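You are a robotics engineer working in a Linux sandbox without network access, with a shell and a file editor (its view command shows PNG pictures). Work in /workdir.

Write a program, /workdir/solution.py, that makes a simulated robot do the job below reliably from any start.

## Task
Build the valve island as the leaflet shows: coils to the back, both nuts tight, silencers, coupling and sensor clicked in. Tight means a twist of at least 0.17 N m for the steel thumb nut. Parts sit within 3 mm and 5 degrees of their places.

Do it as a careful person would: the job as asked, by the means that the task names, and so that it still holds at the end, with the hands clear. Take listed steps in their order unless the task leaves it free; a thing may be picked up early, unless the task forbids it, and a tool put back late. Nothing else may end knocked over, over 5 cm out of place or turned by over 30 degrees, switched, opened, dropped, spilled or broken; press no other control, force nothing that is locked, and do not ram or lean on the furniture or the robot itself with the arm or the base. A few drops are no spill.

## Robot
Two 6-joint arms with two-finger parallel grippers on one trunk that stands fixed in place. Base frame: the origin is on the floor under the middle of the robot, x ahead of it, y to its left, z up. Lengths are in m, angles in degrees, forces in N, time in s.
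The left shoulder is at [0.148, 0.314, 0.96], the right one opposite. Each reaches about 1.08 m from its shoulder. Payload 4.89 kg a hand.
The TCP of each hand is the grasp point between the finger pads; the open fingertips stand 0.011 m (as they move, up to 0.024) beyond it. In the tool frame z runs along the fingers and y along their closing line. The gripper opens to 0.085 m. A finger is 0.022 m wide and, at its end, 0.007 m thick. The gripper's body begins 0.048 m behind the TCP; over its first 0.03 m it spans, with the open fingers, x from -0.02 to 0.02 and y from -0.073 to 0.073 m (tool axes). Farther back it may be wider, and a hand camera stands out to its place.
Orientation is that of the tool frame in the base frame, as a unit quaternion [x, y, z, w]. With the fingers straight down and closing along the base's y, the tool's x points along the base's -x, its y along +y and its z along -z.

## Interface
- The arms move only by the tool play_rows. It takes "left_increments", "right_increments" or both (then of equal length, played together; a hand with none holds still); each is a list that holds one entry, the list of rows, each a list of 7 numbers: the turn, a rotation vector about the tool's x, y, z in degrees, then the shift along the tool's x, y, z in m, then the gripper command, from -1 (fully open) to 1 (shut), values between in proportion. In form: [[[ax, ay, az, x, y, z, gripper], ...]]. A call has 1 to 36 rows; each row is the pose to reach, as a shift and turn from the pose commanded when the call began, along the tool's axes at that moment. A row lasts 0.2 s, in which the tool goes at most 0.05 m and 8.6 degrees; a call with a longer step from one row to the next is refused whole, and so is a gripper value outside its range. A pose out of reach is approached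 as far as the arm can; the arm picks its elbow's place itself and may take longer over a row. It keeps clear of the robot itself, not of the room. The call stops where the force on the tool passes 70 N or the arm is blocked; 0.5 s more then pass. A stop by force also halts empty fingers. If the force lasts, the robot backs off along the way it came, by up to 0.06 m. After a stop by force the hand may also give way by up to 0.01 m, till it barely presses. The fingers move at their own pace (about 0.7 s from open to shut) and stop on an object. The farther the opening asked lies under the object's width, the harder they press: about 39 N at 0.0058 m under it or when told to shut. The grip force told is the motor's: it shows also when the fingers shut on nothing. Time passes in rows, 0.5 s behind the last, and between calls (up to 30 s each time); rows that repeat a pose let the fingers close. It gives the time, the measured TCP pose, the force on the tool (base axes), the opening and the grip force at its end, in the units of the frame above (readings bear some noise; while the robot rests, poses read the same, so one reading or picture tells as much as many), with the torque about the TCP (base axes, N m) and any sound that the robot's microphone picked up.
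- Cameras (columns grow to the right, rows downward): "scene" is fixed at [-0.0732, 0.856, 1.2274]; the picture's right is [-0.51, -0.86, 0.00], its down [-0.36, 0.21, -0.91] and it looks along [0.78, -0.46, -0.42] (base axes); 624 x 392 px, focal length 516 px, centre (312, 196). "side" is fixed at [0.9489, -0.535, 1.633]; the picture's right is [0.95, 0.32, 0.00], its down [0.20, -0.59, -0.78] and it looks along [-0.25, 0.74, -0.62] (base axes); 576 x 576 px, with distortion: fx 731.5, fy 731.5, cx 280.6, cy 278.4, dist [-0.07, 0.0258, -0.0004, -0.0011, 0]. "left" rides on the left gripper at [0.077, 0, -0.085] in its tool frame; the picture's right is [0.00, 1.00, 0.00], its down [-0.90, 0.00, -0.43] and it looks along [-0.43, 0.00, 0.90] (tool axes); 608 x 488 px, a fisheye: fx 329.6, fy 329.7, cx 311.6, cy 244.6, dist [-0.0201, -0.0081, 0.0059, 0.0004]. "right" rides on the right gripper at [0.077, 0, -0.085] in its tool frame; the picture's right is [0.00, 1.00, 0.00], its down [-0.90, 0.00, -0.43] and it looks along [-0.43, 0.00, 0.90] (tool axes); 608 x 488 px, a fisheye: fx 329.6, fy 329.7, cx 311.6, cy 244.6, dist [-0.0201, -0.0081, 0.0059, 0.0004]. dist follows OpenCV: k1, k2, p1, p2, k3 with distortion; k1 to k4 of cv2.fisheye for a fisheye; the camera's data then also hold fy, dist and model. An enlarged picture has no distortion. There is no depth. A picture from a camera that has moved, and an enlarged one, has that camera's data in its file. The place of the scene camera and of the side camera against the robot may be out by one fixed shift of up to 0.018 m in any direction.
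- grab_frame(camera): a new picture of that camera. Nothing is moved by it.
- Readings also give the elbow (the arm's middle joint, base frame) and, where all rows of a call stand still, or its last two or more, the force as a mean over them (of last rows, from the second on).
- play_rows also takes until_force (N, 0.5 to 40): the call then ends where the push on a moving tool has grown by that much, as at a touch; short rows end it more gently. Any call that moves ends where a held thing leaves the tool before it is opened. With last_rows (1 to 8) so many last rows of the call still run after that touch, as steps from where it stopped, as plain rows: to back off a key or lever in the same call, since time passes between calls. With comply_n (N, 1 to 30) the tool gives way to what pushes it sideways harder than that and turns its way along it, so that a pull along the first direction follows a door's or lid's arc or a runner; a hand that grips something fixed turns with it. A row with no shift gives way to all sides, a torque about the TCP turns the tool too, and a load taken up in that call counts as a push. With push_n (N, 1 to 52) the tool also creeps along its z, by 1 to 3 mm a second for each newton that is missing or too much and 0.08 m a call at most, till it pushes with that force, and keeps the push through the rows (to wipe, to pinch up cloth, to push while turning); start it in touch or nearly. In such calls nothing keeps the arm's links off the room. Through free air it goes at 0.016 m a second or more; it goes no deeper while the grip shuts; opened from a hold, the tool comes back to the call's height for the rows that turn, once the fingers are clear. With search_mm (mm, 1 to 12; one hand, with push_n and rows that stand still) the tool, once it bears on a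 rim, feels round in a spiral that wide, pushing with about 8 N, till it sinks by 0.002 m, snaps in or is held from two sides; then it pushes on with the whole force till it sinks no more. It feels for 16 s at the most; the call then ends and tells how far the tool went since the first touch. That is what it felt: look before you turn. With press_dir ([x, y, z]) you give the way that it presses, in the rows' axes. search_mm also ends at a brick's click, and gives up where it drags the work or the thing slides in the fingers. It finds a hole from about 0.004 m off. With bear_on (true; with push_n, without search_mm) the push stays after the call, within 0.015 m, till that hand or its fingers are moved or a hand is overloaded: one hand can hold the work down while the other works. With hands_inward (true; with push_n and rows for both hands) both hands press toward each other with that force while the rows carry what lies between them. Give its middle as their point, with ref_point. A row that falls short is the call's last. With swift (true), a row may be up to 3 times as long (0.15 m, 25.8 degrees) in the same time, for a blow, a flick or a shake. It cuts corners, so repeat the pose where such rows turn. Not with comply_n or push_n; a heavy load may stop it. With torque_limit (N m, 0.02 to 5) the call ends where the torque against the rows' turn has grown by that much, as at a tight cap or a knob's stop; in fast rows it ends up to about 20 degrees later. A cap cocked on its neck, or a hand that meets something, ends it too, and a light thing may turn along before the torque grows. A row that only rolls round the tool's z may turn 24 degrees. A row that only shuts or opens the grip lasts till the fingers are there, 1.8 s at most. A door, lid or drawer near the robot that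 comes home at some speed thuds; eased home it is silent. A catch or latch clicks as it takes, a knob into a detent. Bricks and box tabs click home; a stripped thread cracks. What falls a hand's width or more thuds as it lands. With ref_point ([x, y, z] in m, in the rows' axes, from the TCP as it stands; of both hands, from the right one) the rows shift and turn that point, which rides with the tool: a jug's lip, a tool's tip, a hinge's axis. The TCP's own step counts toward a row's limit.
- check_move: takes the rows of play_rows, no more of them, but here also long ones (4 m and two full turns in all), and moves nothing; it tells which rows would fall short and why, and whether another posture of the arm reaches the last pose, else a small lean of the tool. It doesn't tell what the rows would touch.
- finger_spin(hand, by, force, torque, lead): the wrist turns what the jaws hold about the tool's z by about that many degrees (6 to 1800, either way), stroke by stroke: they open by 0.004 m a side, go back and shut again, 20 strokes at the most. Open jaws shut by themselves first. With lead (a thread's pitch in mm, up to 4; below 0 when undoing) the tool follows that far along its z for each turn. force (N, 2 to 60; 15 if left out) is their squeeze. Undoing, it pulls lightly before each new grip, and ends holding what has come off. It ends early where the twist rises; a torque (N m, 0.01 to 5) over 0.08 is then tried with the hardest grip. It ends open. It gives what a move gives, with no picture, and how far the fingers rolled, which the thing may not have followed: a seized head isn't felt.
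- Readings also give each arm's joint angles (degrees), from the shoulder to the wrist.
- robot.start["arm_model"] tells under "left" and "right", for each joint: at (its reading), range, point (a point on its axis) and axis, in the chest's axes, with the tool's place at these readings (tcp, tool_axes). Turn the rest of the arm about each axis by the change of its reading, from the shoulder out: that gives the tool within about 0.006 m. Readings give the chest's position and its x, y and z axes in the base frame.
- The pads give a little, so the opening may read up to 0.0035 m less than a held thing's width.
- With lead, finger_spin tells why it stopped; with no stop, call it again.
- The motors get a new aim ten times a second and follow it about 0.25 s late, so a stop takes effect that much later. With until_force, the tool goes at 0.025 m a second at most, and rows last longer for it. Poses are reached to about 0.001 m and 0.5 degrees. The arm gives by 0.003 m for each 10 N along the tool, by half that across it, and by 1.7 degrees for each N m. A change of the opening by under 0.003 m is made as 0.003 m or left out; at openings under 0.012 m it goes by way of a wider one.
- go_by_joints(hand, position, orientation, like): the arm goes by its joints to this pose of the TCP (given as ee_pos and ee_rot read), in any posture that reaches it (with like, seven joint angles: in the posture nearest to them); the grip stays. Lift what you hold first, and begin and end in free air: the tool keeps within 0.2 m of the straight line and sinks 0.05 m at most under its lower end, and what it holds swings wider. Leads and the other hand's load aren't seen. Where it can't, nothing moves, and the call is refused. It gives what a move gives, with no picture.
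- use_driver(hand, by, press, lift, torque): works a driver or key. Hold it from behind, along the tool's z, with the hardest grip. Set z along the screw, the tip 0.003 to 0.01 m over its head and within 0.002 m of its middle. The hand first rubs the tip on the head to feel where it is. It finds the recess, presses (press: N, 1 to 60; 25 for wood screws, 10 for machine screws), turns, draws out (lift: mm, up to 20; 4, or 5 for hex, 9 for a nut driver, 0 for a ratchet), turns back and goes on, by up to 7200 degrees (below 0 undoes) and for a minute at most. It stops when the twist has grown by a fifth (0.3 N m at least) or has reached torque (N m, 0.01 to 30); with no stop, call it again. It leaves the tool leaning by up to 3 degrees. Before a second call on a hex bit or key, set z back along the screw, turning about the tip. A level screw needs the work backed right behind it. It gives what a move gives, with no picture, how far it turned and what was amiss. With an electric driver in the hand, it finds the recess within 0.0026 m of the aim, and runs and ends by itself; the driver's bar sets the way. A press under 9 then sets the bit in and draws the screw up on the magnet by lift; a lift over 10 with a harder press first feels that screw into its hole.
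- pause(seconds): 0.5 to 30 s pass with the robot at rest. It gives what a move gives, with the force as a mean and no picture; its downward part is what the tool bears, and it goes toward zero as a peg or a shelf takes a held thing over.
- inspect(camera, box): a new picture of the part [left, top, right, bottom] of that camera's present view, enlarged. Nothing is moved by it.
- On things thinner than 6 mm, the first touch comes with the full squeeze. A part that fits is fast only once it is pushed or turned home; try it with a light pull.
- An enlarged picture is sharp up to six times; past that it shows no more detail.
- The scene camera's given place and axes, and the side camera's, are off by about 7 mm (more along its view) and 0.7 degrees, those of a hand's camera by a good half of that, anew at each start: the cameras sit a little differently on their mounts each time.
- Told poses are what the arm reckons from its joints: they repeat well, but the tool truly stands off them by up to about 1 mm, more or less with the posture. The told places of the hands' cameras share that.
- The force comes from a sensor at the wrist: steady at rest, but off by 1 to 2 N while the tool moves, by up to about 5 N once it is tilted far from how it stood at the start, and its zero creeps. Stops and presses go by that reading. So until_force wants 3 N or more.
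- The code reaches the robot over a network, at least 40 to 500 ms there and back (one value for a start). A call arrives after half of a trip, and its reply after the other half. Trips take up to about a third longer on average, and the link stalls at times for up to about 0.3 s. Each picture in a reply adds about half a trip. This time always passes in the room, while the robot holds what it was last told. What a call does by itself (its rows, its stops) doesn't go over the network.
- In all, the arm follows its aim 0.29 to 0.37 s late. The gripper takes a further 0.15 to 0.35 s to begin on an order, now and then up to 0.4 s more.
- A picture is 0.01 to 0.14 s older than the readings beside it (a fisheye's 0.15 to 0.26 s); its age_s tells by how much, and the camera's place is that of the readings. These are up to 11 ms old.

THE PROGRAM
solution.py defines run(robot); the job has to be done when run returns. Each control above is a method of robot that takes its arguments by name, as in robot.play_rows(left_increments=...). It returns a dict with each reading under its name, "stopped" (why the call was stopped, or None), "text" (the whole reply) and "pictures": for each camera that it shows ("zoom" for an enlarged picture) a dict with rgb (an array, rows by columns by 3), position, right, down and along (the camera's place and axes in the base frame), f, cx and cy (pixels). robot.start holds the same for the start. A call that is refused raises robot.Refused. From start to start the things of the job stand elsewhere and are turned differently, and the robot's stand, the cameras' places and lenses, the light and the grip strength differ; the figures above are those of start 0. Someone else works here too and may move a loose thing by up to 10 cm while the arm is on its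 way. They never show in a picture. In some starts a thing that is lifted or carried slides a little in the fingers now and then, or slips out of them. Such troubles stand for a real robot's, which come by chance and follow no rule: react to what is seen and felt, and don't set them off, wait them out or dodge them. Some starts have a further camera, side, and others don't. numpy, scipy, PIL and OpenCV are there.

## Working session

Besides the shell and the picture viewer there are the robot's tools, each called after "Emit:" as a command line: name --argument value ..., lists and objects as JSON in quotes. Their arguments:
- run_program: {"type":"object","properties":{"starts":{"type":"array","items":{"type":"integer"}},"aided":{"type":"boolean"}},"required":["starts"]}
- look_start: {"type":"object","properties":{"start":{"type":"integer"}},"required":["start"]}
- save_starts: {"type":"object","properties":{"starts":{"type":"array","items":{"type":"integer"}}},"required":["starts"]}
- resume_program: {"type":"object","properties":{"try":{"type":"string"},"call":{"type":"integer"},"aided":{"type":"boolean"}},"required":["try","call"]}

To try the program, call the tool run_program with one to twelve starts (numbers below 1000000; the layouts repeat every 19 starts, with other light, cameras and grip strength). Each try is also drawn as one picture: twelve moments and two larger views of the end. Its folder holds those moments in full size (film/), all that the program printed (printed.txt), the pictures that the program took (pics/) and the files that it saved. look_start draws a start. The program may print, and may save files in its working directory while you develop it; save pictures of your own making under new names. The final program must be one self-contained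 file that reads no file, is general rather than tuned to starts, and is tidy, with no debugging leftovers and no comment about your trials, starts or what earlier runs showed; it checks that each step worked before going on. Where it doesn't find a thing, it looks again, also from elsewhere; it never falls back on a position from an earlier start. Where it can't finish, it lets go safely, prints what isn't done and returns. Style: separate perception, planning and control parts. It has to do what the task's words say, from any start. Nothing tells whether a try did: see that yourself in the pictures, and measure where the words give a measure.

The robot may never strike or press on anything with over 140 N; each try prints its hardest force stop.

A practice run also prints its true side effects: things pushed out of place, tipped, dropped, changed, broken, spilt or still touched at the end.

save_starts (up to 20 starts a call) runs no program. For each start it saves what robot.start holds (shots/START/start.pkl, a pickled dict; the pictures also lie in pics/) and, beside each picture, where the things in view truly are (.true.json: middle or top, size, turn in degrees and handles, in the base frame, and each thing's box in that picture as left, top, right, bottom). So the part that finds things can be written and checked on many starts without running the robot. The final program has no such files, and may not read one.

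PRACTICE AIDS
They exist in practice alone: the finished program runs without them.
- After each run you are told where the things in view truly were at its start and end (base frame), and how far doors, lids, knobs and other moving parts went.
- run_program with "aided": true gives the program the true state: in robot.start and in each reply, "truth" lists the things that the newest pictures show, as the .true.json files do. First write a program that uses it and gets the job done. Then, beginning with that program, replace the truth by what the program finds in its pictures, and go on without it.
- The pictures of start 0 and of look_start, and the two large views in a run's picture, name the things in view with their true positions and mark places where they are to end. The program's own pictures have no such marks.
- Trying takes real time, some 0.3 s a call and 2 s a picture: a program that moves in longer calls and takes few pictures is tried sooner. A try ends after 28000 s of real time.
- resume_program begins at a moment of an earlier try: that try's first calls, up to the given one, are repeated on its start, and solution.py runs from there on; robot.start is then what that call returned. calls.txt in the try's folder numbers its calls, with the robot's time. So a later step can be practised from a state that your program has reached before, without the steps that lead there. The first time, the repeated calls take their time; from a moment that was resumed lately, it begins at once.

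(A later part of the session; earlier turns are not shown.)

```bash
cd /workdir && cat src/d_find.py src/f_reach.py
```

```text
# ======================================================================================
# Perception: the manifold, the camera's mount and the loose parts
# ======================================================================================

def manifold_guesses(views, bench_height, count=2):
    """Rough poses of the manifold, best first: a bright plate of its size with darker ground all round."""
    cell, cells = 5 * MM, 300
    offsets = (np.arange(cells) - cells / 2) * cell
    grid = np.stack([*np.meshgrid(offsets, offsets), np.zeros((cells, cells))], -1)
    middle = frame([0.6, 0.2, bench_height - BENCH * MM])
    flats, hits, guesses = [], [], []
    for view in views:
        uv = view.project(carry(middle, grid))
        seen, tone = sample(view.clear, uv), sample(view.tones[..., 0], uv)
        flats.append(np.dstack([seen, seen * tone, seen * tone ** 2]))
    for yaw in range(0, 180, 3):
        spin = cv2.getRotationMatrix2D((cells / 2, cells / 2), yaw, 1)
        merit = sum(plate_merit(cv2.warpAffine(flat, spin, (cells, cells))) for flat in flats)
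        hits.append((merit.max(), middle @ turn("z", yaw) @ frame(grid[np.unravel_index(merit.argmax(), merit.shape)])))
    for _, pose in sorted(hits, key=lambda hit: -hit[0]):
        if len(guesses) < count and all(gap(pose, other)[0] > 0.12 for other in guesses):
            guesses.append(pose if pose[:2, 1] @ pose[:2, 3] > 0 else pose @ turn("z", 180))
    return guesses


def plate_merit(flat):
    """Rates each cell of a top view (seen, tone, squared tone) as the middle of the manifold."""
    def patch(size, shift=(0, 0)):
        sums = np.roll(cv2.blur(flat, size), shift, (1, 0))
        seen = np.maximum(sums[..., 0], 1e-3)
        return sums[..., 1] / seen, sums[..., 2] / seen, seen

    top, square, seen = patch((61, 13))
    sides = [patch((61, 3), (0, s * 11)) for s in (-1, 1)] + [patch((4, 13), (s * 36, 0)) for s in (-1, 1)]
    contrast = np.min([np.where(part > 0.3, top - tone, 9) for tone, _, part in sides], 0)
    uneven = np.sqrt(np.maximum(square - top ** 2, 0))
    return np.clip(contrast - uneven, 0, 0.6) * seen * (seen > 0.5) * np.mean([side[2] for side in sides], 0)


def square_grid(half, step):
    offsets = np.arange(-round(half / step), round(half / step) + 1) * step
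    return np.array([(x, y, 0) for x in offsets for y in offsets])


def lock_on_manifold(view, guess, reach):
    """The manifold as this one picture shows it, from a guess that may be off by reach (metres)."""
    shifts = square_grid(reach, 2.5 * MM) @ view.pose[:3, :3].T
    middle, towards = guess[:3, 3], view.eye - guess[:3, 3]
    hits = []
    for nearer in np.arange(-reach, reach + MM, 8 * MM):
        for yaw in np.arange(-2, 3) * reach / (15 * MM):
            pose = frame(middle + unit(towards) * nearer, guess[:3, :3]) @ turn("z", yaw)
            merit = edge_scores(view, MANIFOLD, pose, shifts, 2.5 * MM)[0]
            hits.append((merit.max(), shifted(pose, shifts[merit.argmax()])))
    best = sorted(hits, key=lambda hit: -hit[0])[:3]
    fits = [refine(MANIFOLD, pose, [view], (30, 30, 30, 1.5, 1.5, 5), (5 * MM, 3 * MM, 2 * MM, MM)) for _, pose in best]
    return max(fits, key=lambda fit: fit.support)


def manifold_nearby(view, manifold, covers=()):
    """The manifold as a close picture shows it, with the small errors of the arm's posture and of the camera."""
    shifts = square_grid(2.5 * MM, 0.5 * MM)
    merit = share_of([edge_scores(view, MANIFOLD, manifold, shifts, 0.7 * MM, covers)])
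    start = shifted(manifold, shifts[np.argmax(merit - 0.03 * np.sum(shifts ** 2, 1) / MM ** 2)])
    return refine(MANIFOLD, start, [view], (0.7, 0.7, 0.4, 0.1, 0.1, 0.2), (MM, 0.7 * MM, 0.5 * MM), manifold, covers=covers)


def calibrate(camera, views, poses):
    """Finds the camera's true mount, and returns the one manifold pose that agrees with all the views."""
    manifold = frame(np.mean([pose[:3, 3] for pose in poses], 0)) @ turn("z", heading(poses[0]))
    for _ in range(2):
        matches = [match_edges(view, MANIFOLD, pose, 1.5 * MM) for view, pose in zip(views, poses)]
        mount, start = camera.mount, manifold

        def misses(x):
            camera.mount = mount @ twist(x[:6])
            pose = start @ twist(np.r_[x[6:9], 0, 0, x[9]])
            return np.concatenate([m.misses(pose) * m.weights for m in matches] + [x[:6] * 50])

        x = least_squares(misses, np.zeros(10), x_scale=1e-3).x
        x = least_squares(misses, x, x_scale=1e-3, loss="cauchy", f_scale=0.5).x
        misses(x)
        manifold = start @ twist(np.r_[x[6:9], 0, 0, x[9]])
        poses = [manifold] * len(views)
    return manifold


def balance_colours(camera, views, manifold):
    """Sets the camera's gains so that the bench has its known colour."""
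    points = carry(manifold, square_grid(0.2, 0.01) * [1.7, 1, 1] + [0, 0, BENCH * MM])
    pixels = [sample(view.rgb, uv)[sample(view.clear, uv) > 0.99] for view in views for uv in [view.project(points)]]
    camera.gains = (BENCH_COLOUR / np.median(np.vstack(pixels), 0)).astype(np.float32)


def find_leaflet(views, manifold):
    """The leaflet stands behind the manifold and faces the robot."""
    shifts = np.array([(x, y, 0) for x in range(-180, 181, 5) for y in range(-70, 71, 5)]) * MM @ manifold[:3, :3].T
    hits = []
    for yaw in (-4, 0, 4):
        guess = manifold @ at_mm(0, 160, BENCH) @ turn("z", yaw) @ turn("x", -LEAFLET_LEAN)
        merit = sum(edge_scores(view, LEAFLET, guess, shifts, 5 * MM)[0] for view in views)
        merit *= share_of(colour_scores(view, LEAFLET, guess, shifts) for view in views)
        hits.append((merit.max(), shifted(guess, shifts[merit.argmax()])))
    _, pose = max(hits, key=lambda hit: hit[0])
    return refine(LEAFLET, pose, views, (20, 20, 1, 0.5, 0.2, 5), (10 * MM, 6 * MM, 3 * MM, 2 * MM), axes=manifold)


class TopView:
    """Several pictures seen as maps of level planes, on a grid in the manifold's frame."""

    CELL = 2.5 * MM

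    def __init__(self, views, manifold, bounds):
        self.views, self.manifold = views, manifold
        x0, x1, y0, y1 = np.array(bounds) * MM
        self.grid = np.dstack(np.meshgrid(np.arange(x0, x1, self.CELL), np.arange(y0, y1, self.CELL), 0.0))

    def unexplained(self, view, colour, known):
        """Two layers: how much the picture shows the colour apart from known things, and where it could do so."""
        seen = view.clear * (1 - view.silhouette([OTHER_LEAFLET], self.manifold))
        alike = {colour, LOOKALIKES.get(colour, colour)}
        if colour == "pale":
            seen *= view.silhouette([box(*WORKTOP, BENCH - 1, BENCH)], self.manifold)
        for shape, pose in known:
            mask = view.silhouette([s for s in shape.solids if alike & {s.top, s.side}], pose)
            seen *= 1 - cv2.dilate(mask, np.ones((3, 3)))
        return np.dstack([seen * view.likeness(colour) / 255, seen])

    def colour_maps(self, colour, heights, known):
        """How much each cell shows the colour at each height."""
        points = carry(self.manifold, self.grid + np.multiply.outer(heights, UP)[:, None, None]).astype(np.float32)
        total = sum(sample(self.unexplained(view, colour, known), view.project(points)) for view in self.views)
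        return total[..., 0] / np.maximum(total[..., 1], 0.8)

    def patches(self, colour, size, heights, known, count):
        """Frames on the likeliest patches of that colour and size."""
        yaws = np.arange(0, 180, 7 * MM / size.max() / DEG) if np.ptp(size) > 4 * MM else [0]
        offsets = square_grid(np.linalg.norm(size) / 2 + 8 * MM, self.CELL)
        kernels = []
        for yaw in yaws:
            beyond = (np.abs(offsets @ turn("z", yaw)[:3, :2]) - size / 2).max(1).reshape(round(len(offsets) ** 0.5), -1).T
            inner, ring = beyond < -MM, (beyond > 2 * MM) & (beyond < 8 * MM)
            kernels.append((inner / inner.sum() - 0.6 * ring / ring.sum()).astype(np.float32))
        hits = []
        for height, layer in zip(heights, self.colour_maps(colour, heights, known)):
            merits = np.array([cv2.filter2D(layer, -1, kernel, borderType=cv2.BORDER_CONSTANT) for kernel in kernels])
            merit = merits.max(0)
            for row, column in np.argwhere((merit > 0.12) & (merit == cv2.dilate(merit, np.ones((7, 7))))):
                yaw = yaws[merits[:, row, column].argmax()]
                hits.append((merit[row, column], self.manifold @ frame(self.grid[row, column] + UP * height) @ turn("z", yaw)))
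        found = []
        for _, pose in sorted(hits, key=lambda hit: -hit[0]):
            if len(found) < count and all(np.linalg.norm((pose - other)[:2, 3]) > 14 * MM for other in found):
                found.append(pose)
        return found


def is_level(pose):
    return np.abs(pose[2, :3]).max() > np.cos(2 * DEG)


def fit_part(kind, guesses, views, covers, reach=12 * MM):
    """The best fit of a part near any of the guessed poses."""
    centre = carry(guesses[0], kind.shape.centre)
    views = [view for view in views if any(view.shows(p) for p in [centre, *carry(guesses[0], kind.shape.ends)])]
    views = sorted(views, key=lambda view: -view.scale(centre) * view.shows(centre))[:4]
    if not views:
        return Fit(guesses[0], 0, 0, 0)
    step = reach / 4
    shifts = np.vstack([square_grid(reach, step) + UP * level * step for level in (-4, -2, 0, 2, 4)])
    hits = [best_shift(kind.shape, guess, views, shifts, step, covers=covers) for guess in guesses]
    reaches, fits = (max(1.5 * step, 3 * MM), 2 * MM, MM, 0.5 * MM), []
    for _, pose in sorted(hits, key=lambda hit: -hit[0])[:3]:
        fit = refine(kind.shape, pose, views, (6, 6, 6, 0.3, 0.3, 10), reaches, covers=covers)
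        tilted = refine(kind.shape, fit.pose, views, (6, 6, 6, 10, 10, 10), reaches, covers=covers)
        fits.append(fit if is_level(fit.pose) and fit.rating > tilted.rating - 0.05 else tilted)
        if fits[-1].rating > 0.8 and len(fits) > 1:
            break
    return max(fits, key=lambda fit: fit.rating)


def fit_held(kind, expected, views, covers):
    """The part in the hand: where it is expected, unless it has plainly slid or turned between the pads.

    The first view is that of the hand's own camera.
    """
    tool = views[0].carrier
    options = dict(covers=[(views[0].hand, tool), *covers], held=True)

    def best(reach, step, tilts, spread):
        shifts = square_grid(reach, step)[:, [0, 2, 1]] @ tool[:3, :3].T
        hits = [best_shift(kind.shape, tool @ turn("y", tilt) @ inverse(tool) @ expected, views, shifts, step, **options)
                for tilt in tilts]
        fits = [refine(kind.shape, pose, views, spread, (1.2 * step, 0.7 * MM, 0.5 * MM), axes=tool,
                       prior=expected if reach < 3 * MM else None, **options)
                for _, pose in sorted(hits, key=lambda hit: -hit[0])[:3]]
        return max(fits, key=lambda fit: fit.rating)

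    still = best(2 * MM, 0.5 * MM, (-2, 0, 2), (1, 0.7, 0.7, 1, 1.5, 1))
    slid = best(14 * MM, MM, range(-30, 31, 3), (3, 0.7, 3, 1, 5, 1))
    dbg("   still", f"{still.rating:.2f} slid {slid.rating:.2f}")
    return slid if slid.rating > still.rating + 0.06 and slid.support > 0.5 else still


def with_hexagon(kind, pose, views, covers):
    """The pose of a fitting, turned about its axis as its hexagon is."""
    def merit(turned):
        return share_of(edge_scores(view, kind.detailed, turned, np.zeros((1, 3)), 0.3 * MM, covers) for view in views)[0]

    return max((pose @ turn("z", angle) for angle in range(-30, 30, 2)), key=merit)


def support_gap(shape, pose, manifold, known):
    """How far a thing floats above what would bear it; below zero if it is sunk into it. The leaflet bears nothing."""
    points = carry(pose, shape.skin)
    distances = [(other.distance(carry(inverse(place), points)).min(), other) for other, place in known]
    return min(points[:, 2].min() - manifold[2, 3] - BENCH * MM,
               *(distance for distance, other in distances if other is not LEAFLET or distance < -5 * MM))


def lies_well(shape, pose, manifold, known):
    """Whether a thing can lie there: on the bench or on something known, and not inside it."""
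    x, y, _ = carry(inverse(manifold) @ pose, shape.centre) / MM
    on_worktop = WORKTOP[0] < x < WORKTOP[1] and WORKTOP[2] < y < WORKTOP[3]
    return on_worktop and abs(support_gap(shape, pose, manifold, known)) < 5 * MM


def tumbled_guesses(kind, point, top, known):
    """Poses of a part that lies askew near the point: a swarm of them is bred for agreement with its colours."""
    points, normals, colours = kind.shape.swatches
    points, rng = points - kind.shape.centre, np.random.default_rng(0)
    layers = [{name: top.unexplained(view, name, known) @ np.float32([1, -0.3]) for name in set(colours)} for view in top.views]

    def merits(turns, centres):
        world, agreeing, facing = points @ turns.transpose(0, 2, 1) + centres[:, None], 0, 0
        for view, layer in zip(top.views, layers):
            uv = view.project(world)
            weights = np.maximum(np.sum(normals @ turns.transpose(0, 2, 1) * unit(view.eye - world), 2), 0)
            agreeing += sum((sample(layer[name], uv[:, colours == name]) * weights[:, colours == name]).sum(1) for name in layer)
            facing += weights.sum(1)
        return agreeing / np.maximum(facing, 1)

    turns, centres = Rotation.random(3000, rng).as_matrix(), point + rng.normal(0, kind.shape.radius / 6, (3000, 3))
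    for survivors, spread in ((60, 1.0), (40, 0.6), (20, 0.35), (12, 0.2), (12, 0.1)):
        ranked, best = np.argsort(-merits(turns, centres))[:400], []
        for i in ranked:
            if len(best) < survivors and all(np.sum(turns[i] * turns[j]) < 1 + 2 * np.cos(20 * DEG) for j in best):
                best.append(i)
        parents = np.r_[best, np.resize(best, 1500)]
        noise = rng.normal(0, spread, (len(parents), 6)) * (np.arange(len(parents)) >= len(best))[:, None]
        turns = Rotation.from_rotvec(noise[:, :3] * 10 * DEG).as_matrix() @ turns[parents]
        centres = centres[parents] + noise[:, 3:] * 5 * MM
    return [frame(centre, axes) @ frame(-kind.shape.centre) for axes, centre in zip(turns[:len(best)], centres)]


def resting_fits(kind, rests, top, floors, known, count):
    """Fits of parts that lie in the given ways at any of the heights (MM)."""
    for rest in rests:
        middle, size = kind.patch(rest)
        heights = [round(floor + middle[2] / MM) // 4 * 4 * MM for floor in floors]
        for patch in top.patches(kind.colour, size, heights, known, count + 2):
            for way in (rest, kind.rests[0]) if kind.shape.is_round and rest[2, 2] < 0.9 else (rest,):
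                guesses = [patch @ spin @ frame(-kind.patch(way)[0]) @ way for spin in kind.doubts(way)]
                yield fit_part(kind, guesses, top.views, known)


def tumbled_fits(kind, top, floors, known, count):
    """Fits of parts that lean on something, at any angle."""
    heights = np.arange(min(floors) + 4, max(floors) + 30, 8) * MM
    for patch in top.patches(kind.colour, np.full(2, kind.patch(kind.rests[0])[1].min()), heights, known, count + 1):
        yield fit_part(kind, tumbled_guesses(kind, patch[:3, 3], top, known), top.views, known, reach=6 * MM)


def distinct(kind, fits, manifold, known):
    """The fits that make sense, best first, without doubles."""
    found = []
    for fit in sorted(fits, key=lambda fit: -fit.rating):
        centres = [carry(other.pose, kind.shape.centre) for other in found]
        is_new = all(np.linalg.norm(carry(fit.pose, kind.shape.centre) - centre) > 14 * MM for centre in centres)
        if is_new and lies_well(kind.shape, fit.pose, manifold, known):
            found.append(fit)
    return found
# ======================================================================================
# Planning: reach and clearance
# ======================================================================================

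def swing(axis, a, b):
    """The angle (degrees) from a to b about the axis."""
    return np.arctan2(axis @ np.cross(a, b), a @ b - (a @ axis) * (b @ axis)) / DEG


def wrapped(degrees):
    return (degrees + 180) % 360 - 180


@dataclass
class Posture:
    roll: float         # the last joint's reading
    bend: float         # the elbow's angle away from the stretched arm
    links: np.ndarray   # points along the wrist and forearm


class Reach:
    """Inverse kinematics of one arm, for the posture family it starts in (elbow up)."""

    LINK_RADIUS = 0.06

    def __init__(self, model, chest):
        self.points = carry(chest, model["point"])
        self.axes = unit(np.array(model["axis"]) @ chest[:3, :3].T)
        tcp, tool_axes = carry(chest, model["tcp"]), np.array(model["tool_axes"]) @ chest[:3, :3].T
        base, shoulder, _, elbow, wrist, hinge, _ = self.points
        across = self.axes[1]
        self.tool_length = (tcp - hinge) @ tool_axes[2]
        centre = tcp - self.tool_length * tool_axes[2]
        self.sideways = (centre - base) @ across
        self.wrist_sideways = (wrist - centre) @ across
        self.wrist_length = (centre - wrist) @ unit(np.cross(across, -tool_axes[2]))
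        self.upper, self.fore = (np.linalg.norm(np.cross(b - a, across)) for a, b in ((shoulder, elbow), (elbow, wrist)))
        self.roll_sense = np.sign(self.axes[6] @ tool_axes[2])
        self.roll_zero = model["at"][6] - self.roll_sense * swing(tool_axes[2], np.cross(across, -tool_axes[2]), tool_axes[0])
        self.roll_limit = min(np.abs(model["range"][6])) - 6

    def posture(self, pose):
        base, along = self.points[0], pose[:3, 2]
        centre = pose[:3, 3] - self.tool_length * along
        out = (centre - base) * [1, 1, 0]
        bearing = np.arctan2(out[1], out[0]) - np.arcsin(np.clip(self.sideways / np.linalg.norm(out), -1, 1))
        forward, across = np.array([np.cos(bearing), np.sin(bearing), 0]), np.array([-np.sin(bearing), np.cos(bearing), 0])
        hinge = unit(np.cross(across, -along))
        corner = centre - self.wrist_length * hinge
        span = np.array([(corner - base) @ forward, corner[2] - base[2]])
        cosine = (span @ span - self.upper ** 2 - self.fore ** 2) / (2 * self.upper * self.fore)
        bend = np.arccos(np.clip(cosine, -1, 1))
        rise = np.arctan2(span[1], span[0]) + np.arctan2(self.fore * np.sin(bend), self.upper + self.fore * np.cos(bend))
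        elbow = base + self.upper * (np.cos(rise) * forward + np.sin(rise) * UP)
        wrist = corner + self.wrist_sideways * across
        links = [centre + 0.05 * along, centre - 0.02 * along, corner, (corner + wrist) / 2,
                 *np.linspace(wrist, elbow, 6)]
        roll = wrapped(self.roll_zero + self.roll_sense * swing(along, hinge, pose[:3, 0]))
        return Posture(roll, bend / DEG, np.array(links))

    def allows(self, pose):
        posture = self.posture(pose)
        return 15 < posture.bend < 158 and abs(posture.roll) < self.roll_limit

    def between(self, a, b, share):
        """A pose on the straight way from a to b; the last joint turns the way that keeps it in its range."""
        first, last = self.posture(a).roll, self.posture(b).roll
        lean = np.cross(a[:3, 2], b[:3, 2])
        lean = unit(lean) * np.arctan2(np.linalg.norm(lean), a[:3, 2] @ b[:3, 2])
        pose = frame(a[:3, 3] + (b[:3, 3] - a[:3, 3]) * share, cv2.Rodrigues(lean * share)[0] @ a[:3, :3])
        return pose @ turn("z", self.roll_sense * (first + (last - first) * share - self.posture(pose).roll))


def tool_axes(facing, lean=0.0):
    """Fingers down with the camera looking towards the compass direction; lean tips the fingers that way."""
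    return turn("z", facing) @ turn("y", 180 - lean)


def looking_at(point, distance, facing, lean, mount):
    """The tool pose that puts the point in the middle of the hand camera's picture."""
    axes = tool_axes(facing, lean)
    return shifted(axes, point - carry(axes @ mount, [0, 0, distance]))
```

```bash
cd /workdir && cat src/g_plan.py
```

```text
class Obstacles:
    """Everything on the bench but one part, for clearance checks."""

    def __init__(self, scene, reach, without=None, filled=()):
        """filled are places to be taken as if their parts were already there."""
        self.reach, self.manifold, self.misses = reach, scene.manifold, scene.misses
        self.to_bench = inverse(scene.manifold)
        things = [(shape, self.to_bench @ pose) for shape, pose in scene.things(without)]
        things += [(SURROUNDINGS, np.eye(4)), *((place.kind.shape, place.pose) for place in filled)]
        self.solids = [(solid, inverse(pose)) for shape, pose in things for solid in shape.solids]
        corners = [carry(pose, solid.corners) for shape, pose in things for solid in shape.solids]
        self.low, self.high = np.array([c.min(0) for c in corners]), np.array([c.max(0) for c in corners])

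    def distance(self, pose, points, limit):
        """The least distance, up to the limit, between anything and the points carried by the pose."""
        points = carry(self.to_bench @ pose, points)
        close = ((self.low - limit < points.max(0)) & (self.high + limit > points.min(0))).all(1)
        for i in np.flatnonzero(close):
            near = points[((points > self.low[i] - limit) & (points < self.high[i] + limit)).all(1)]
            if len(near):
                solid, back = self.solids[i]
                limit = min(limit, solid.distance(carry(back, near)).min())
                if limit < 0:
                    break
        return limit

    def height(self, pose, points):
        return carry(self.to_bench @ pose, points)[:, 2].min() - BENCH * MM

    def is_inland(self, pose, points, margin):
        """Whether the points keep that far from the bench's front and right edges."""
        points = carry(self.to_bench @ pose, points)
        return min(points[:, 1].min() - WORKTOP[2] * MM, WORKTOP[1] * MM - points[:, 0].max()) > margin

    def arm_fits(self, tool):
        """Whether the arm reaches the pose with its wrist and forearm clear."""
        room, links = self.reach.LINK_RADIUS + 10 * MM, self.reach.posture(tool).links
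        return self.reach.allows(tool) and min(self.height(np.eye(4), links), self.distance(np.eye(4), links, room)) >= room

    def room(self, tool, points, limit):
        return min(self.height(tool, points), self.distance(tool, points, limit)) if self.arm_fits(tool) else -1

    def is_roomy(self, tool, points, height=0.0):
        return self.room(tool, points, 15 * MM) >= 15 * MM and self.height(tool, points) > height

    def is_free(self, a, b, points, margin):
        distance, angle = gap(a, b)
        angle = max(angle, abs(self.reach.posture(a).roll - self.reach.posture(b).roll))
        shares = np.linspace(0, 1, 2 + int(distance / 0.012 + angle / 6))
        return all(self.room(self.reach.between(a, b, share), points, margin) >= margin for share in shares)

    def is_open(self, way, points, margin):
        return all(self.is_free(a, b, points, margin) for a, b in zip(way, way[1:]))

    def route(self, start, goal, points, margin=12 * MM):
        """Waypoints for the tool with the points that it carries: straight, or up, across and down."""
        rooms = [self.room(pose, points, margin) for pose in (start, goal)]
        if min(rooms) > 0 and self.is_free(start, goal, points, max(min(rooms) - MM, 0.8 * min(rooms))):
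            return [goal]
        for rise in np.arange(0, 0.32, 0.02):
            level = max(start[2, 3], goal[2, 3]) + rise
            for backs in ((0, 0), (0, HOVER), (HOVER, 0), (HOVER, HOVER)):
                up, down = ([pose, backed(pose, back), self.raised(backed(pose, back), level)]
                            for pose, back in zip((start, goal), backs))
                tops = [up[-1], down[-1]]
                ways = (tops, [tops[0], *map(self.drawn_forward, tops), tops[1]])
                across = next((way for way in ways if self.is_open(way, points, margin)), None)
                if across and all(room <= 0 or self.is_open(leg, points, 0.6 * room) for leg, room in zip((up, down), rooms)):
                    way = up + across + down[::-1]
                    return [b for a, b in zip(way, way[1:-1]) if max(gap(a, b)[0] / MM, gap(a, b)[1]) > 1] + [goal]
                if not across and rise < 0.1:
                    break
        raise Trouble("there is no free way for the hand")

    def raised(self, pose, level):
        """The pose at that height at least, drawn towards the shoulder as far as the arm's reach demands."""
        pose = shifted(pose, UP * max(level - pose[2, 3], 0))
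        inward = unit((self.reach.points[0] - pose[:3, 3]) * [1, 1, 0])
        return next((near for step in np.arange(0, 0.1, 0.01) if self.reach.allows(near := shifted(pose, inward * step))), pose)

    def drawn_forward(self, pose):
        behind = max(0.0, (self.to_bench @ pose)[1, 3] - 0.02)
        return shifted(pose, -behind * self.manifold[:3, 1])

    def way_out(self, tool, points):
        """Where to take the hand from close quarters: straight up, or back along its fingers."""
        if abs(tool[2, 1]) > 0.5:
            return backed(tool, HOVER)

        def least_room(goal):
            return min(self.room(blend(tool, goal, share), points, 3 * MM) for share in (0.15, 0.3, 0.6, 1))

        return max((self.raised(tool, tool[2, 3] + HOVER), backed(tool, HOVER)), key=least_room)

    def viewpoints(self, point, distance, count, mount, points):
        """Tool poses with room for the hand, from which the camera sees the point from very different sides."""
        poses = [looking_at(point, distance + more, heading(self.manifold, 1) + facing, lean, mount)
                 for more in (0, 0.06) for lean in (-20, 0, 15, 35) for facing in range(-180, 180, 45)]
        poses = [pose for pose in poses if self.is_roomy(pose, points, HOVER)]
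        sights = np.array([unit((pose @ mount)[:3, 3] - point) for pose in poses]).reshape(-1, 3)
        chosen = []
        for _ in range(min(count, len(poses))):
            apart = np.min([np.linalg.norm(sights - sights[i], axis=1) for i in chosen], 0) if chosen else 0
            chosen.append(np.argmax(apart + 2 * sights[:, 2]))
        return sorted((poses[i] for i in chosen), key=lambda pose: self.reach.posture(pose).roll)

    def side_view(self, hover, points, sideways=False):
        """A pose beside the hover, from which the camera sees the same spot from another direction."""
        steps = ((-95, 0, -15), (0, 70, -15), (0, -70, -15), (-70, 50, -40), (-70, -50, -40), (60, 0, -30), (0, 0, -60))
        poses = (hover @ at_mm(*step) for step in sorted(steps, key=lambda step: sideways and not step[1]))
        return next((pose for pose in poses if self.is_roomy(pose, points, 0.06)), hover)

    def resting_places(self, kind, rest, near):
        """Poses for a part that is set down: roomy, well within reach, and away from the island and the bench's edge."""
        spots = [(x, y, BENCH) for x in range(-380, 361, 20) for y in range(-200, 100, 20)]
        spots += [np.add(RACK, (x, y, 0)) for x in range(-40, 41, 20) for y in (-8, 0, 8) if kind is BARS]
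        probes, rated = kind.shape.skin[::len(kind.shape.skin) // 60], []
        for spot in spots:
            base = at_mm(*spot)
            if self.reach.posture(shifted(tool_axes(0), (self.manifold @ base)[:3, 3])).bend < 50:
                continue
            for yaw in (0,) if spot[2] > BENCH or kind.shape.is_round else (0, 45, 90, 135):
                local = base @ turn("z", yaw) @ rest
                points = carry(local, probes)
                room = self.distance(self.manifold @ at_mm(z=10) @ local, probes, 45 * MM)
                is_safe = self.is_inland(self.manifold, points, 30 * MM + 0.6 * np.ptp(points[:, 2]))
                if room > 9.5 * MM and is_safe and ISLAND.distance(points).min() > 70 * MM:
                    rated.append((room - 0.05 * np.linalg.norm(carry(self.manifold, base[:3, 3]) - near), self.manifold @ local))
        found = []
        for _, pose in sorted(rated, key=lambda entry: -entry[0]):
            if len(found) < 4 and all(gap(pose, other)[0] > 0.04 for other in found):
                found.append(pose)
        spins = range(0, 360, 180 if kind is BARS or rest[2, 2] > 0.9 and not kind.shape.is_round else 45)
        return [frame(middle) @ turn("z", spin) @ frame(-middle) @ pose
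                for pose in found for middle in [carry(pose, kind.shape.centre)] for spin in spins]


# ======================================================================================
# Planning: grasps
# ======================================================================================

PAD_WIDTH, PAD_THICKNESS = 22 * MM, 7 * MM
FLOOR_GAP = 0.7 * MM
HOVER = 70 * MM
RELEASE_GAP = 3.5 * MM
LEAN_LIMIT = 56
ASIDE_COST = 6
CROWDED_COST = 3.5
LEAFLET_GAP = 18 * MM
LEAFLET_PUSH = 24 * MM


@dataclass
class Grasp:
    tool: np.ndarray    # the tool's pose in the part's frame
    width: float
    cost: float


@dataclass
class Plan:
    tool: np.ndarray    # where the hand takes hold
    grasp: Grasp
    opening: float      # of the fingers on the way in
    goal: np.ndarray    # where the part is taken
    cost: float
    final: bool = True  # False if it is only set down there, to be taken anew


def grasps(kind, pose, goal, lean_limit):
    """The ways to hold a part that suit both the way it lies and the way it is to lie."""
    downs = [-pose[2, :3], -goal[2, :3]]
    floors = [(kind.shape.corners @ down).max() for down in downs]
    ways = list(kind.pinches)
    if kind.detailed and abs(pose[2, 2]) < 0.8:
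        ways.append(replace(ways[0], across=unit(np.cross(UP, downs[0]))))
    for way in ways:
        level = [down - (down @ way.across) * way.across for down in downs]
        if min(np.linalg.norm(down) for down in level) < 0.6:
            continue
        to_pick = swing(way.across, level[1], level[0])
        for angle in {*range(-50, 51, 10), -45, 45, round(to_pick), round(to_pick / 2)}:
            along = cv2.Rodrigues(way.across * angle * DEG)[0] @ unit(level[1])
            pick_lean, put_lean = (angle_between(along, down) for down in downs)
            if pick_lean <= LEAN_LIMIT and put_lean <= lean_limit:
                cost = way.cost + (pick_lean / 30) ** 2 + (put_lean / max(20, 0.6 * lean_limit)) ** 2
                for across in (way.across, -way.across):
                    axes = np.column_stack([np.cross(across, along), across, along])
                    yield from pad_places(kind, way, axes, zip(downs, floors), cost)


def pad_places(kind, way, axes, floors, cost):
    """Grasps with the given tool axes, with the pads at various places on the part's faces."""
    face, floors = way.face @ axes, [(down @ axes, floor) for down, floor in floors]
    middle, reach = face.mean(0), np.abs(face[:, 0] - face[:, 0].mean()).max()
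    whole = min(len(face), np.sum((np.abs(face[:, 0] - middle[0]) < PAD_WIDTH / 2) & (face[:, 2] < face[:, 2].min() + kind.depth * MM)) + 1)
    by_corner = kind is NUTS and all(down[2] < np.cos(30 * DEG) for down, _ in floors)
    for aside in np.arange(-24, 25, 4) * MM:
        if abs(aside) > max(reach - 6 * MM, 8 * MM * by_corner):
            continue
        x = middle[0] + aside + kind.offset * MM
        within = face[np.abs(face[:, 0] - x) < PAD_WIDTH / 2 - MM]
        if not len(within):
            continue
        corner = np.array([PAD_WIDTH / 2, way.width / 2 + PAD_THICKNESS])
        deepest = min(within[:, 2].min() + kind.depth * MM,
                      *((floor - FLOOR_GAP - down[:2] @ (x, middle[1]) - np.abs(down[:2]) @ corner) / down[2]
                        for down, floor in floors))
        for tip in deepest - np.array([0, 1, 3, 6, 9]) * MM:
            held = within[within[:, 2] < tip]
            if len(held) > 0.3 * whole and tip - held[:, 2].min() > 2.5 * MM:
                lever = np.linalg.norm(held.mean(0)[0] - middle[0] - kind.offset * MM)
                price = cost + 6 * max(0.0, 1 - len(held) / whole) + (lever / 0.016) ** 2 + abs(aside) / 0.016
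                yield Grasp(frame(axes @ [x, middle[1], tip - fingertip(way.width)], axes), way.width, price)


def cheapest(choices, count=None):
    return sorted(choices, key=lambda choice: choice.cost)[:count]


def backed(tool, distance):
    return tool @ frame([0, 0, -distance])


def loosened(width):
    return min(FULL_OPENING, width + 2 * RELEASE_GAP)


def hand_cost(obstacles, tool, opening, lenient=False):
    """How awkward it is to bring the hand to that pose along its fingers; infinite if it cannot get there."""
    tool = shifted(tool, UP * 2 * MM * lenient)
    hand, ample = hand_shape(round(opening / MM)), 6 * MM
    if not (obstacles.arm_fits(tool) and obstacles.arm_fits(backed(tool, HOVER))) or obstacles.height(tool, hand.corners) < 0:
        return np.inf
    if obstacles.distance(tool, hand.skin, MM) < 0.2 * MM or obstacles.height(tool, HAND_CAMERA.corners) < 15 * MM:
        return np.inf
    room = obstacles.distance(shifted(tool, UP * (ample - FLOOR_GAP)), hand.skin, ample)
    for distance in (15 * MM, 35 * MM, HOVER):
        room = room if room < MM else min(room, obstacles.distance(backed(tool, distance), hand.skin[::3], ample))
    if room < MM:
        return np.inf
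    posture = obstacles.reach.posture(tool)
    return 0.2 * ((ample - room) / MM) ** 2 + 0.4 * (posture.roll / 150) ** 2 + max(0.0, 30 - posture.bend) / 15


def pick_cost(obstacles, tool, opening):
    """As hand_cost, and more if the fingertips come close to something, or have failed just there before."""
    cost = hand_cost(obstacles, tool, opening)
    if cost < np.inf:
        room = obstacles.distance(tool, hand_shape(round(opening / MM)).skin, 3 * MM)
        cost += 0.15 * (3 - room / MM) ** 2
        cost += 2 * sum(gap(tool, miss)[0] < 6 * MM and abs(tool[:3, 1] @ miss[:3, 1]) > 0.95 for miss in obstacles.misses)
    return cost


def plan_move(kind, pose, goals, lean_limit, obstacles, tool_now):
    """The best way to take a part from where it lies to any of the goals, which all lie the same way up."""
    best = None
    for grasp in cheapest(grasps(kind, pose, goals[0], lean_limit)):
        bound = best.cost if best else np.inf
        if grasp.cost >= bound:
            break
        tool = pose @ grasp.tool
        cost = grasp.cost + 0.5 * gap(tool_now, tool)[1] / 180
        openings = [(min(FULL_OPENING, grasp.width + spare * MM), penalty) for spare, penalty in ((12, 0), (7, 0.7))]
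        cost, opening = min((cost + penalty + pick_cost(obstacles, tool, opening), opening) for opening, penalty in openings)
        for goal in goals if cost < bound else ():
            total = cost + hand_cost(obstacles, goal @ grasp.tool, loosened(grasp.width))
            if total < bound:
                best, bound = Plan(tool, grasp, opening, goal, total), total
    return best


def plan_direct(part, place, obstacles, tool_now):
    goals = [obstacles.manifold @ place.pose @ twin for twin in part.kind.symmetries if twin[2, 2] > 0]
    return plan_move(part.kind, part.pose, goals, part.kind.lean, obstacles, tool_now)


def canted(kind, pose, axis, angle):
    """The part rolled up on its lower edge, as pads that come down askew will hold it."""
    centre = carry(pose, kind.shape.centre)
    rolled = frame(centre) @ twist(np.r_[0, 0, 0, unit(axis) * angle * DEG]) @ frame(-centre) @ pose
    lowest = [carry(p, kind.shape.corners)[:, 2].min() for p in (pose, rolled)]
    return shifted(rolled, UP * (lowest[0] - lowest[1]))


def variants(kind, pose):
    """Pairs of price and pose: the ways to regard the part, some of which may give the hand more room."""
    if kind.shape.is_round and abs(pose[2, 2]) < 0.8:
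        pose = pose @ turn("z", swing(UP, kind.resting(kind.falls[0])[2, :3], pose[2, :3]))
    yield 0, pose
    if kind is BARS and pose[2, 2] > 0.9:
        yield from ((abs(angle) / 6, canted(kind, pose, pose[:3, 0], angle)) for angle in (7, -7, 12, -12))
    elif kind.shape.is_round and pose[2, 2] > 0.9:
        yield from ((0, pose @ turn("z", angle)) for angle in (7.5, 3.75, 11.25))


def can_take(kind, pose, obstacles):
    """Whether a part that lay so could be taken up with ease; in a way that rights it, unless it is upright."""
    rests = [rest for rest in kind.releases if rest[2, 2] > pose[2, 2] + 0.3] or kind.rests[:1]
    return any(hand_cost(obstacles, pose @ grasp.tool, min(FULL_OPENING, grasp.width + 12 * MM)) < 2.5
               for rest in rests for grasp in cheapest(grasps(kind, pose, rest, LEAN_LIMIT), 24))


def plan_aside(part, obstacles, tool_now):
    """Plans to set the part down in an open spot, as nearly upright as one grasp can turn it."""
    kind = part.kind
    for rest in kind.releases:
        if rest[2, 2] < part.pose[2, 2] - 0.75 or 0.5 < rest[2, 2] < 0.9 and part.pose[2, 2] > 0.5:
            continue
        goals = obstacles.resting_places(kind, rest, part.pose[:3, 3])
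        goals, plans = [goal for goal in goals if can_take(kind, goal, obstacles)], []
        for price, pose in variants(kind, part.pose) if goals else ():
            plan = plan_move(kind, pose, goals, LEAN_LIMIT, obstacles, tool_now)
            if plan:
                plan.final, plan.cost = False, plan.cost + ASIDE_COST + price
                plans.append(plan)
                if plan.cost < ASIDE_COST + 2:
                    break
        if plans:
            return min(plans, key=lambda plan: plan.cost)
    return None


def plan_part(part, place, obstacles, tool_now):
    """Plans to take the part to its place; or aside, if it has no place yet or cannot get there well in one grasp."""
    plan = plan_direct(part, place, obstacles, tool_now) if place else None
    if plan and (plan.cost < ASIDE_COST + 1 or part.set_aside):
        return plan
    return next(iter(cheapest(filter(None, (plan, plan_aside(part, obstacles, tool_now))))), None)


def crowded_parts(scene, reach, steps, tool_now):
    """The loose parts that would be hard to get at once the steps before theirs are done."""
    for part in (part for part in scene.all_loose() if not part.set_aside):
        if ISLAND.distance(carry(inverse(scene.manifold) @ part.pose, part.kind.shape.skin)).min() < 0.09:
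            due = max(i for i, place in enumerate(steps) if place.kind is part.kind)
            plan = plan_direct(part, steps[due], Obstacles(scene, reach, part, steps[:due]), tool_now)
            if not plan or plan.cost > CROWDED_COST:
                yield part


def easiest(parts, place, scene, reach, tool_now):
    """Of several like parts, the one that goes to the place most easily."""
    def cost(part):
        plan = plan_direct(part, place, Obstacles(scene, reach, part), tool_now)
        return plan.cost if plan else np.inf

    return min(parts, key=cost) if len(parts) > 1 else parts[0]


def plan_touch(part, obstacles, tool_now):
    """The tool pose in which the shut fingers stand upright on top of the part's middle."""
    shape = part.kind.shape
    points, middle = carry(part.pose, shape.skin), carry(part.pose, shape.centre)
    middle[2] = points[np.linalg.norm((points - middle)[:, :2], axis=1) < PAD_WIDTH / 2, 2].max()
    tools = [shifted(tool_axes(facing), middle + UP * fingertip(0)) for facing in range(0, 360, 15)]
    return min(tools, key=lambda tool: hand_cost(obstacles, tool, 0) + gap(tool_now, tool)[1] / 180)


def slides(part, obstacles, tool_now):
    """The shifts by which fingers on top of the part can slide it over the bench, shortest first."""
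    yield np.zeros(3)
    shape, lifted = part.kind.shape, shifted(part.pose, UP * 2 * MM)
    would_topple = part.kind.detailed and abs(part.pose[2, 2]) > 0.7
    if would_topple or obstacles.height(part.pose, shape.corners) > 4 * MM:
        return
    tool, room = plan_touch(part, obstacles, tool_now), obstacles.distance(lifted, shape.skin, 1.5 * MM) - 0.5 * MM
    for distance in (12 * MM, 25 * MM, 45 * MM):
        for angle in range(0, 360, 45):
            by = turn("z", heading(obstacles.manifold) + angle)[:3, 0] * distance
            if obstacles.is_inland(shifted(part.pose, by), shape.corners, 15 * MM) and all(
                    obstacles.distance(shifted(lifted, by * share), shape.skin, 2 * MM) > room
                    and hand_cost(obstacles, shifted(tool, by * share), 0) < np.inf for share in (1, 0.7, 0.4, 0.1)):
                yield by


def part_in_the_way(part, scene, reach, tool_now):
    """A loose neighbour that can be set aside, and without which the hand could get at the part."""
    points = carry(part.pose, part.kind.shape.skin)
    for other in scene.all_loose():
        if other is not part and other.kind.shape.distance(carry(inverse(other.pose), points)).min() < 60 * MM:
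            changed = copy(scene)
            changed.parts = [rest for rest in scene.parts if rest is not other]
            if (plan_aside(part, Obstacles(changed, reach, part), tool_now)
                    and plan_aside(other, Obstacles(scene, reach, other), tool_now)):
                return other
    return None


def plan_freeing(part, scene, reach, tool_now):
    """For a part that the hand cannot get at: how far to push the leaflet back, and how to slide the part then.

    If nothing is sure to help, the part is slid to where it has the most room.
    """
    chances = []
    for push in (0,) if scene.leaflet_moved else (0, LEAFLET_PUSH):
        changed = copy(scene)
        changed.leaflet = shifted(scene.leaflet, scene.manifold[:3, 1] * push)
        obstacles = Obstacles(changed, reach, part)
        for by in slides(part, obstacles, tool_now):
            if (push or by.any()) and can_take(part.kind, shifted(part.pose, by), obstacles):
                return push, by
            if by.any() and not push:
                chances.append((obstacles.distance(shifted(part.pose, by), part.kind.shape.skin, 50 * MM), by))
    if not chances:
        raise Trouble(f"the hand cannot get at the {part.kind.name}")
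    return 0, max(chances, key=lambda chance: chance[0])[1]


def plan_leaflet_touch(leaflet, obstacles):
    """The tool pose in which the shut fingers are just short of the leaflet's middle, low down."""
    axes = tool_axes(heading(leaflet, 1), 15)
    for height in (22, 45, 70):
        tool = shifted(axes, carry(leaflet, np.array([0, -LEAFLET_GAP, height * MM])) - axes[:3, 2] * fingertip(0))
        if hand_cost(obstacles, tool, 0) < np.inf:
            return tool
    raise Trouble("the hand cannot get at the leaflet")


def plan_rest(kind, in_hand, width, obstacles, tool_now):
    """A pose in an open spot in which the part can be set down just as it lies in the hand, or else nearly down."""
    as_it_hangs = kind.resting(frame(rotation=(tool_now @ in_hand)[:3, :3]))
    rests = [*sorted(kind.rests, key=lambda rest: (rest @ inverse(in_hand))[2, 2]), as_it_hangs]
    goals = [goal for rest in rests for goal in obstacles.resting_places(kind, rest, tool_now[:3, 3])]
    for goal in (shifted(goal, UP * rise * MM) for rise in (0, 5, 12, 25) for goal in goals):
        if hand_cost(obstacles, goal @ inverse(in_hand), loosened(width), lenient=True) < np.inf:
            return goal
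    raise Trouble(f"there is no spot to set the {kind.name} down")
```

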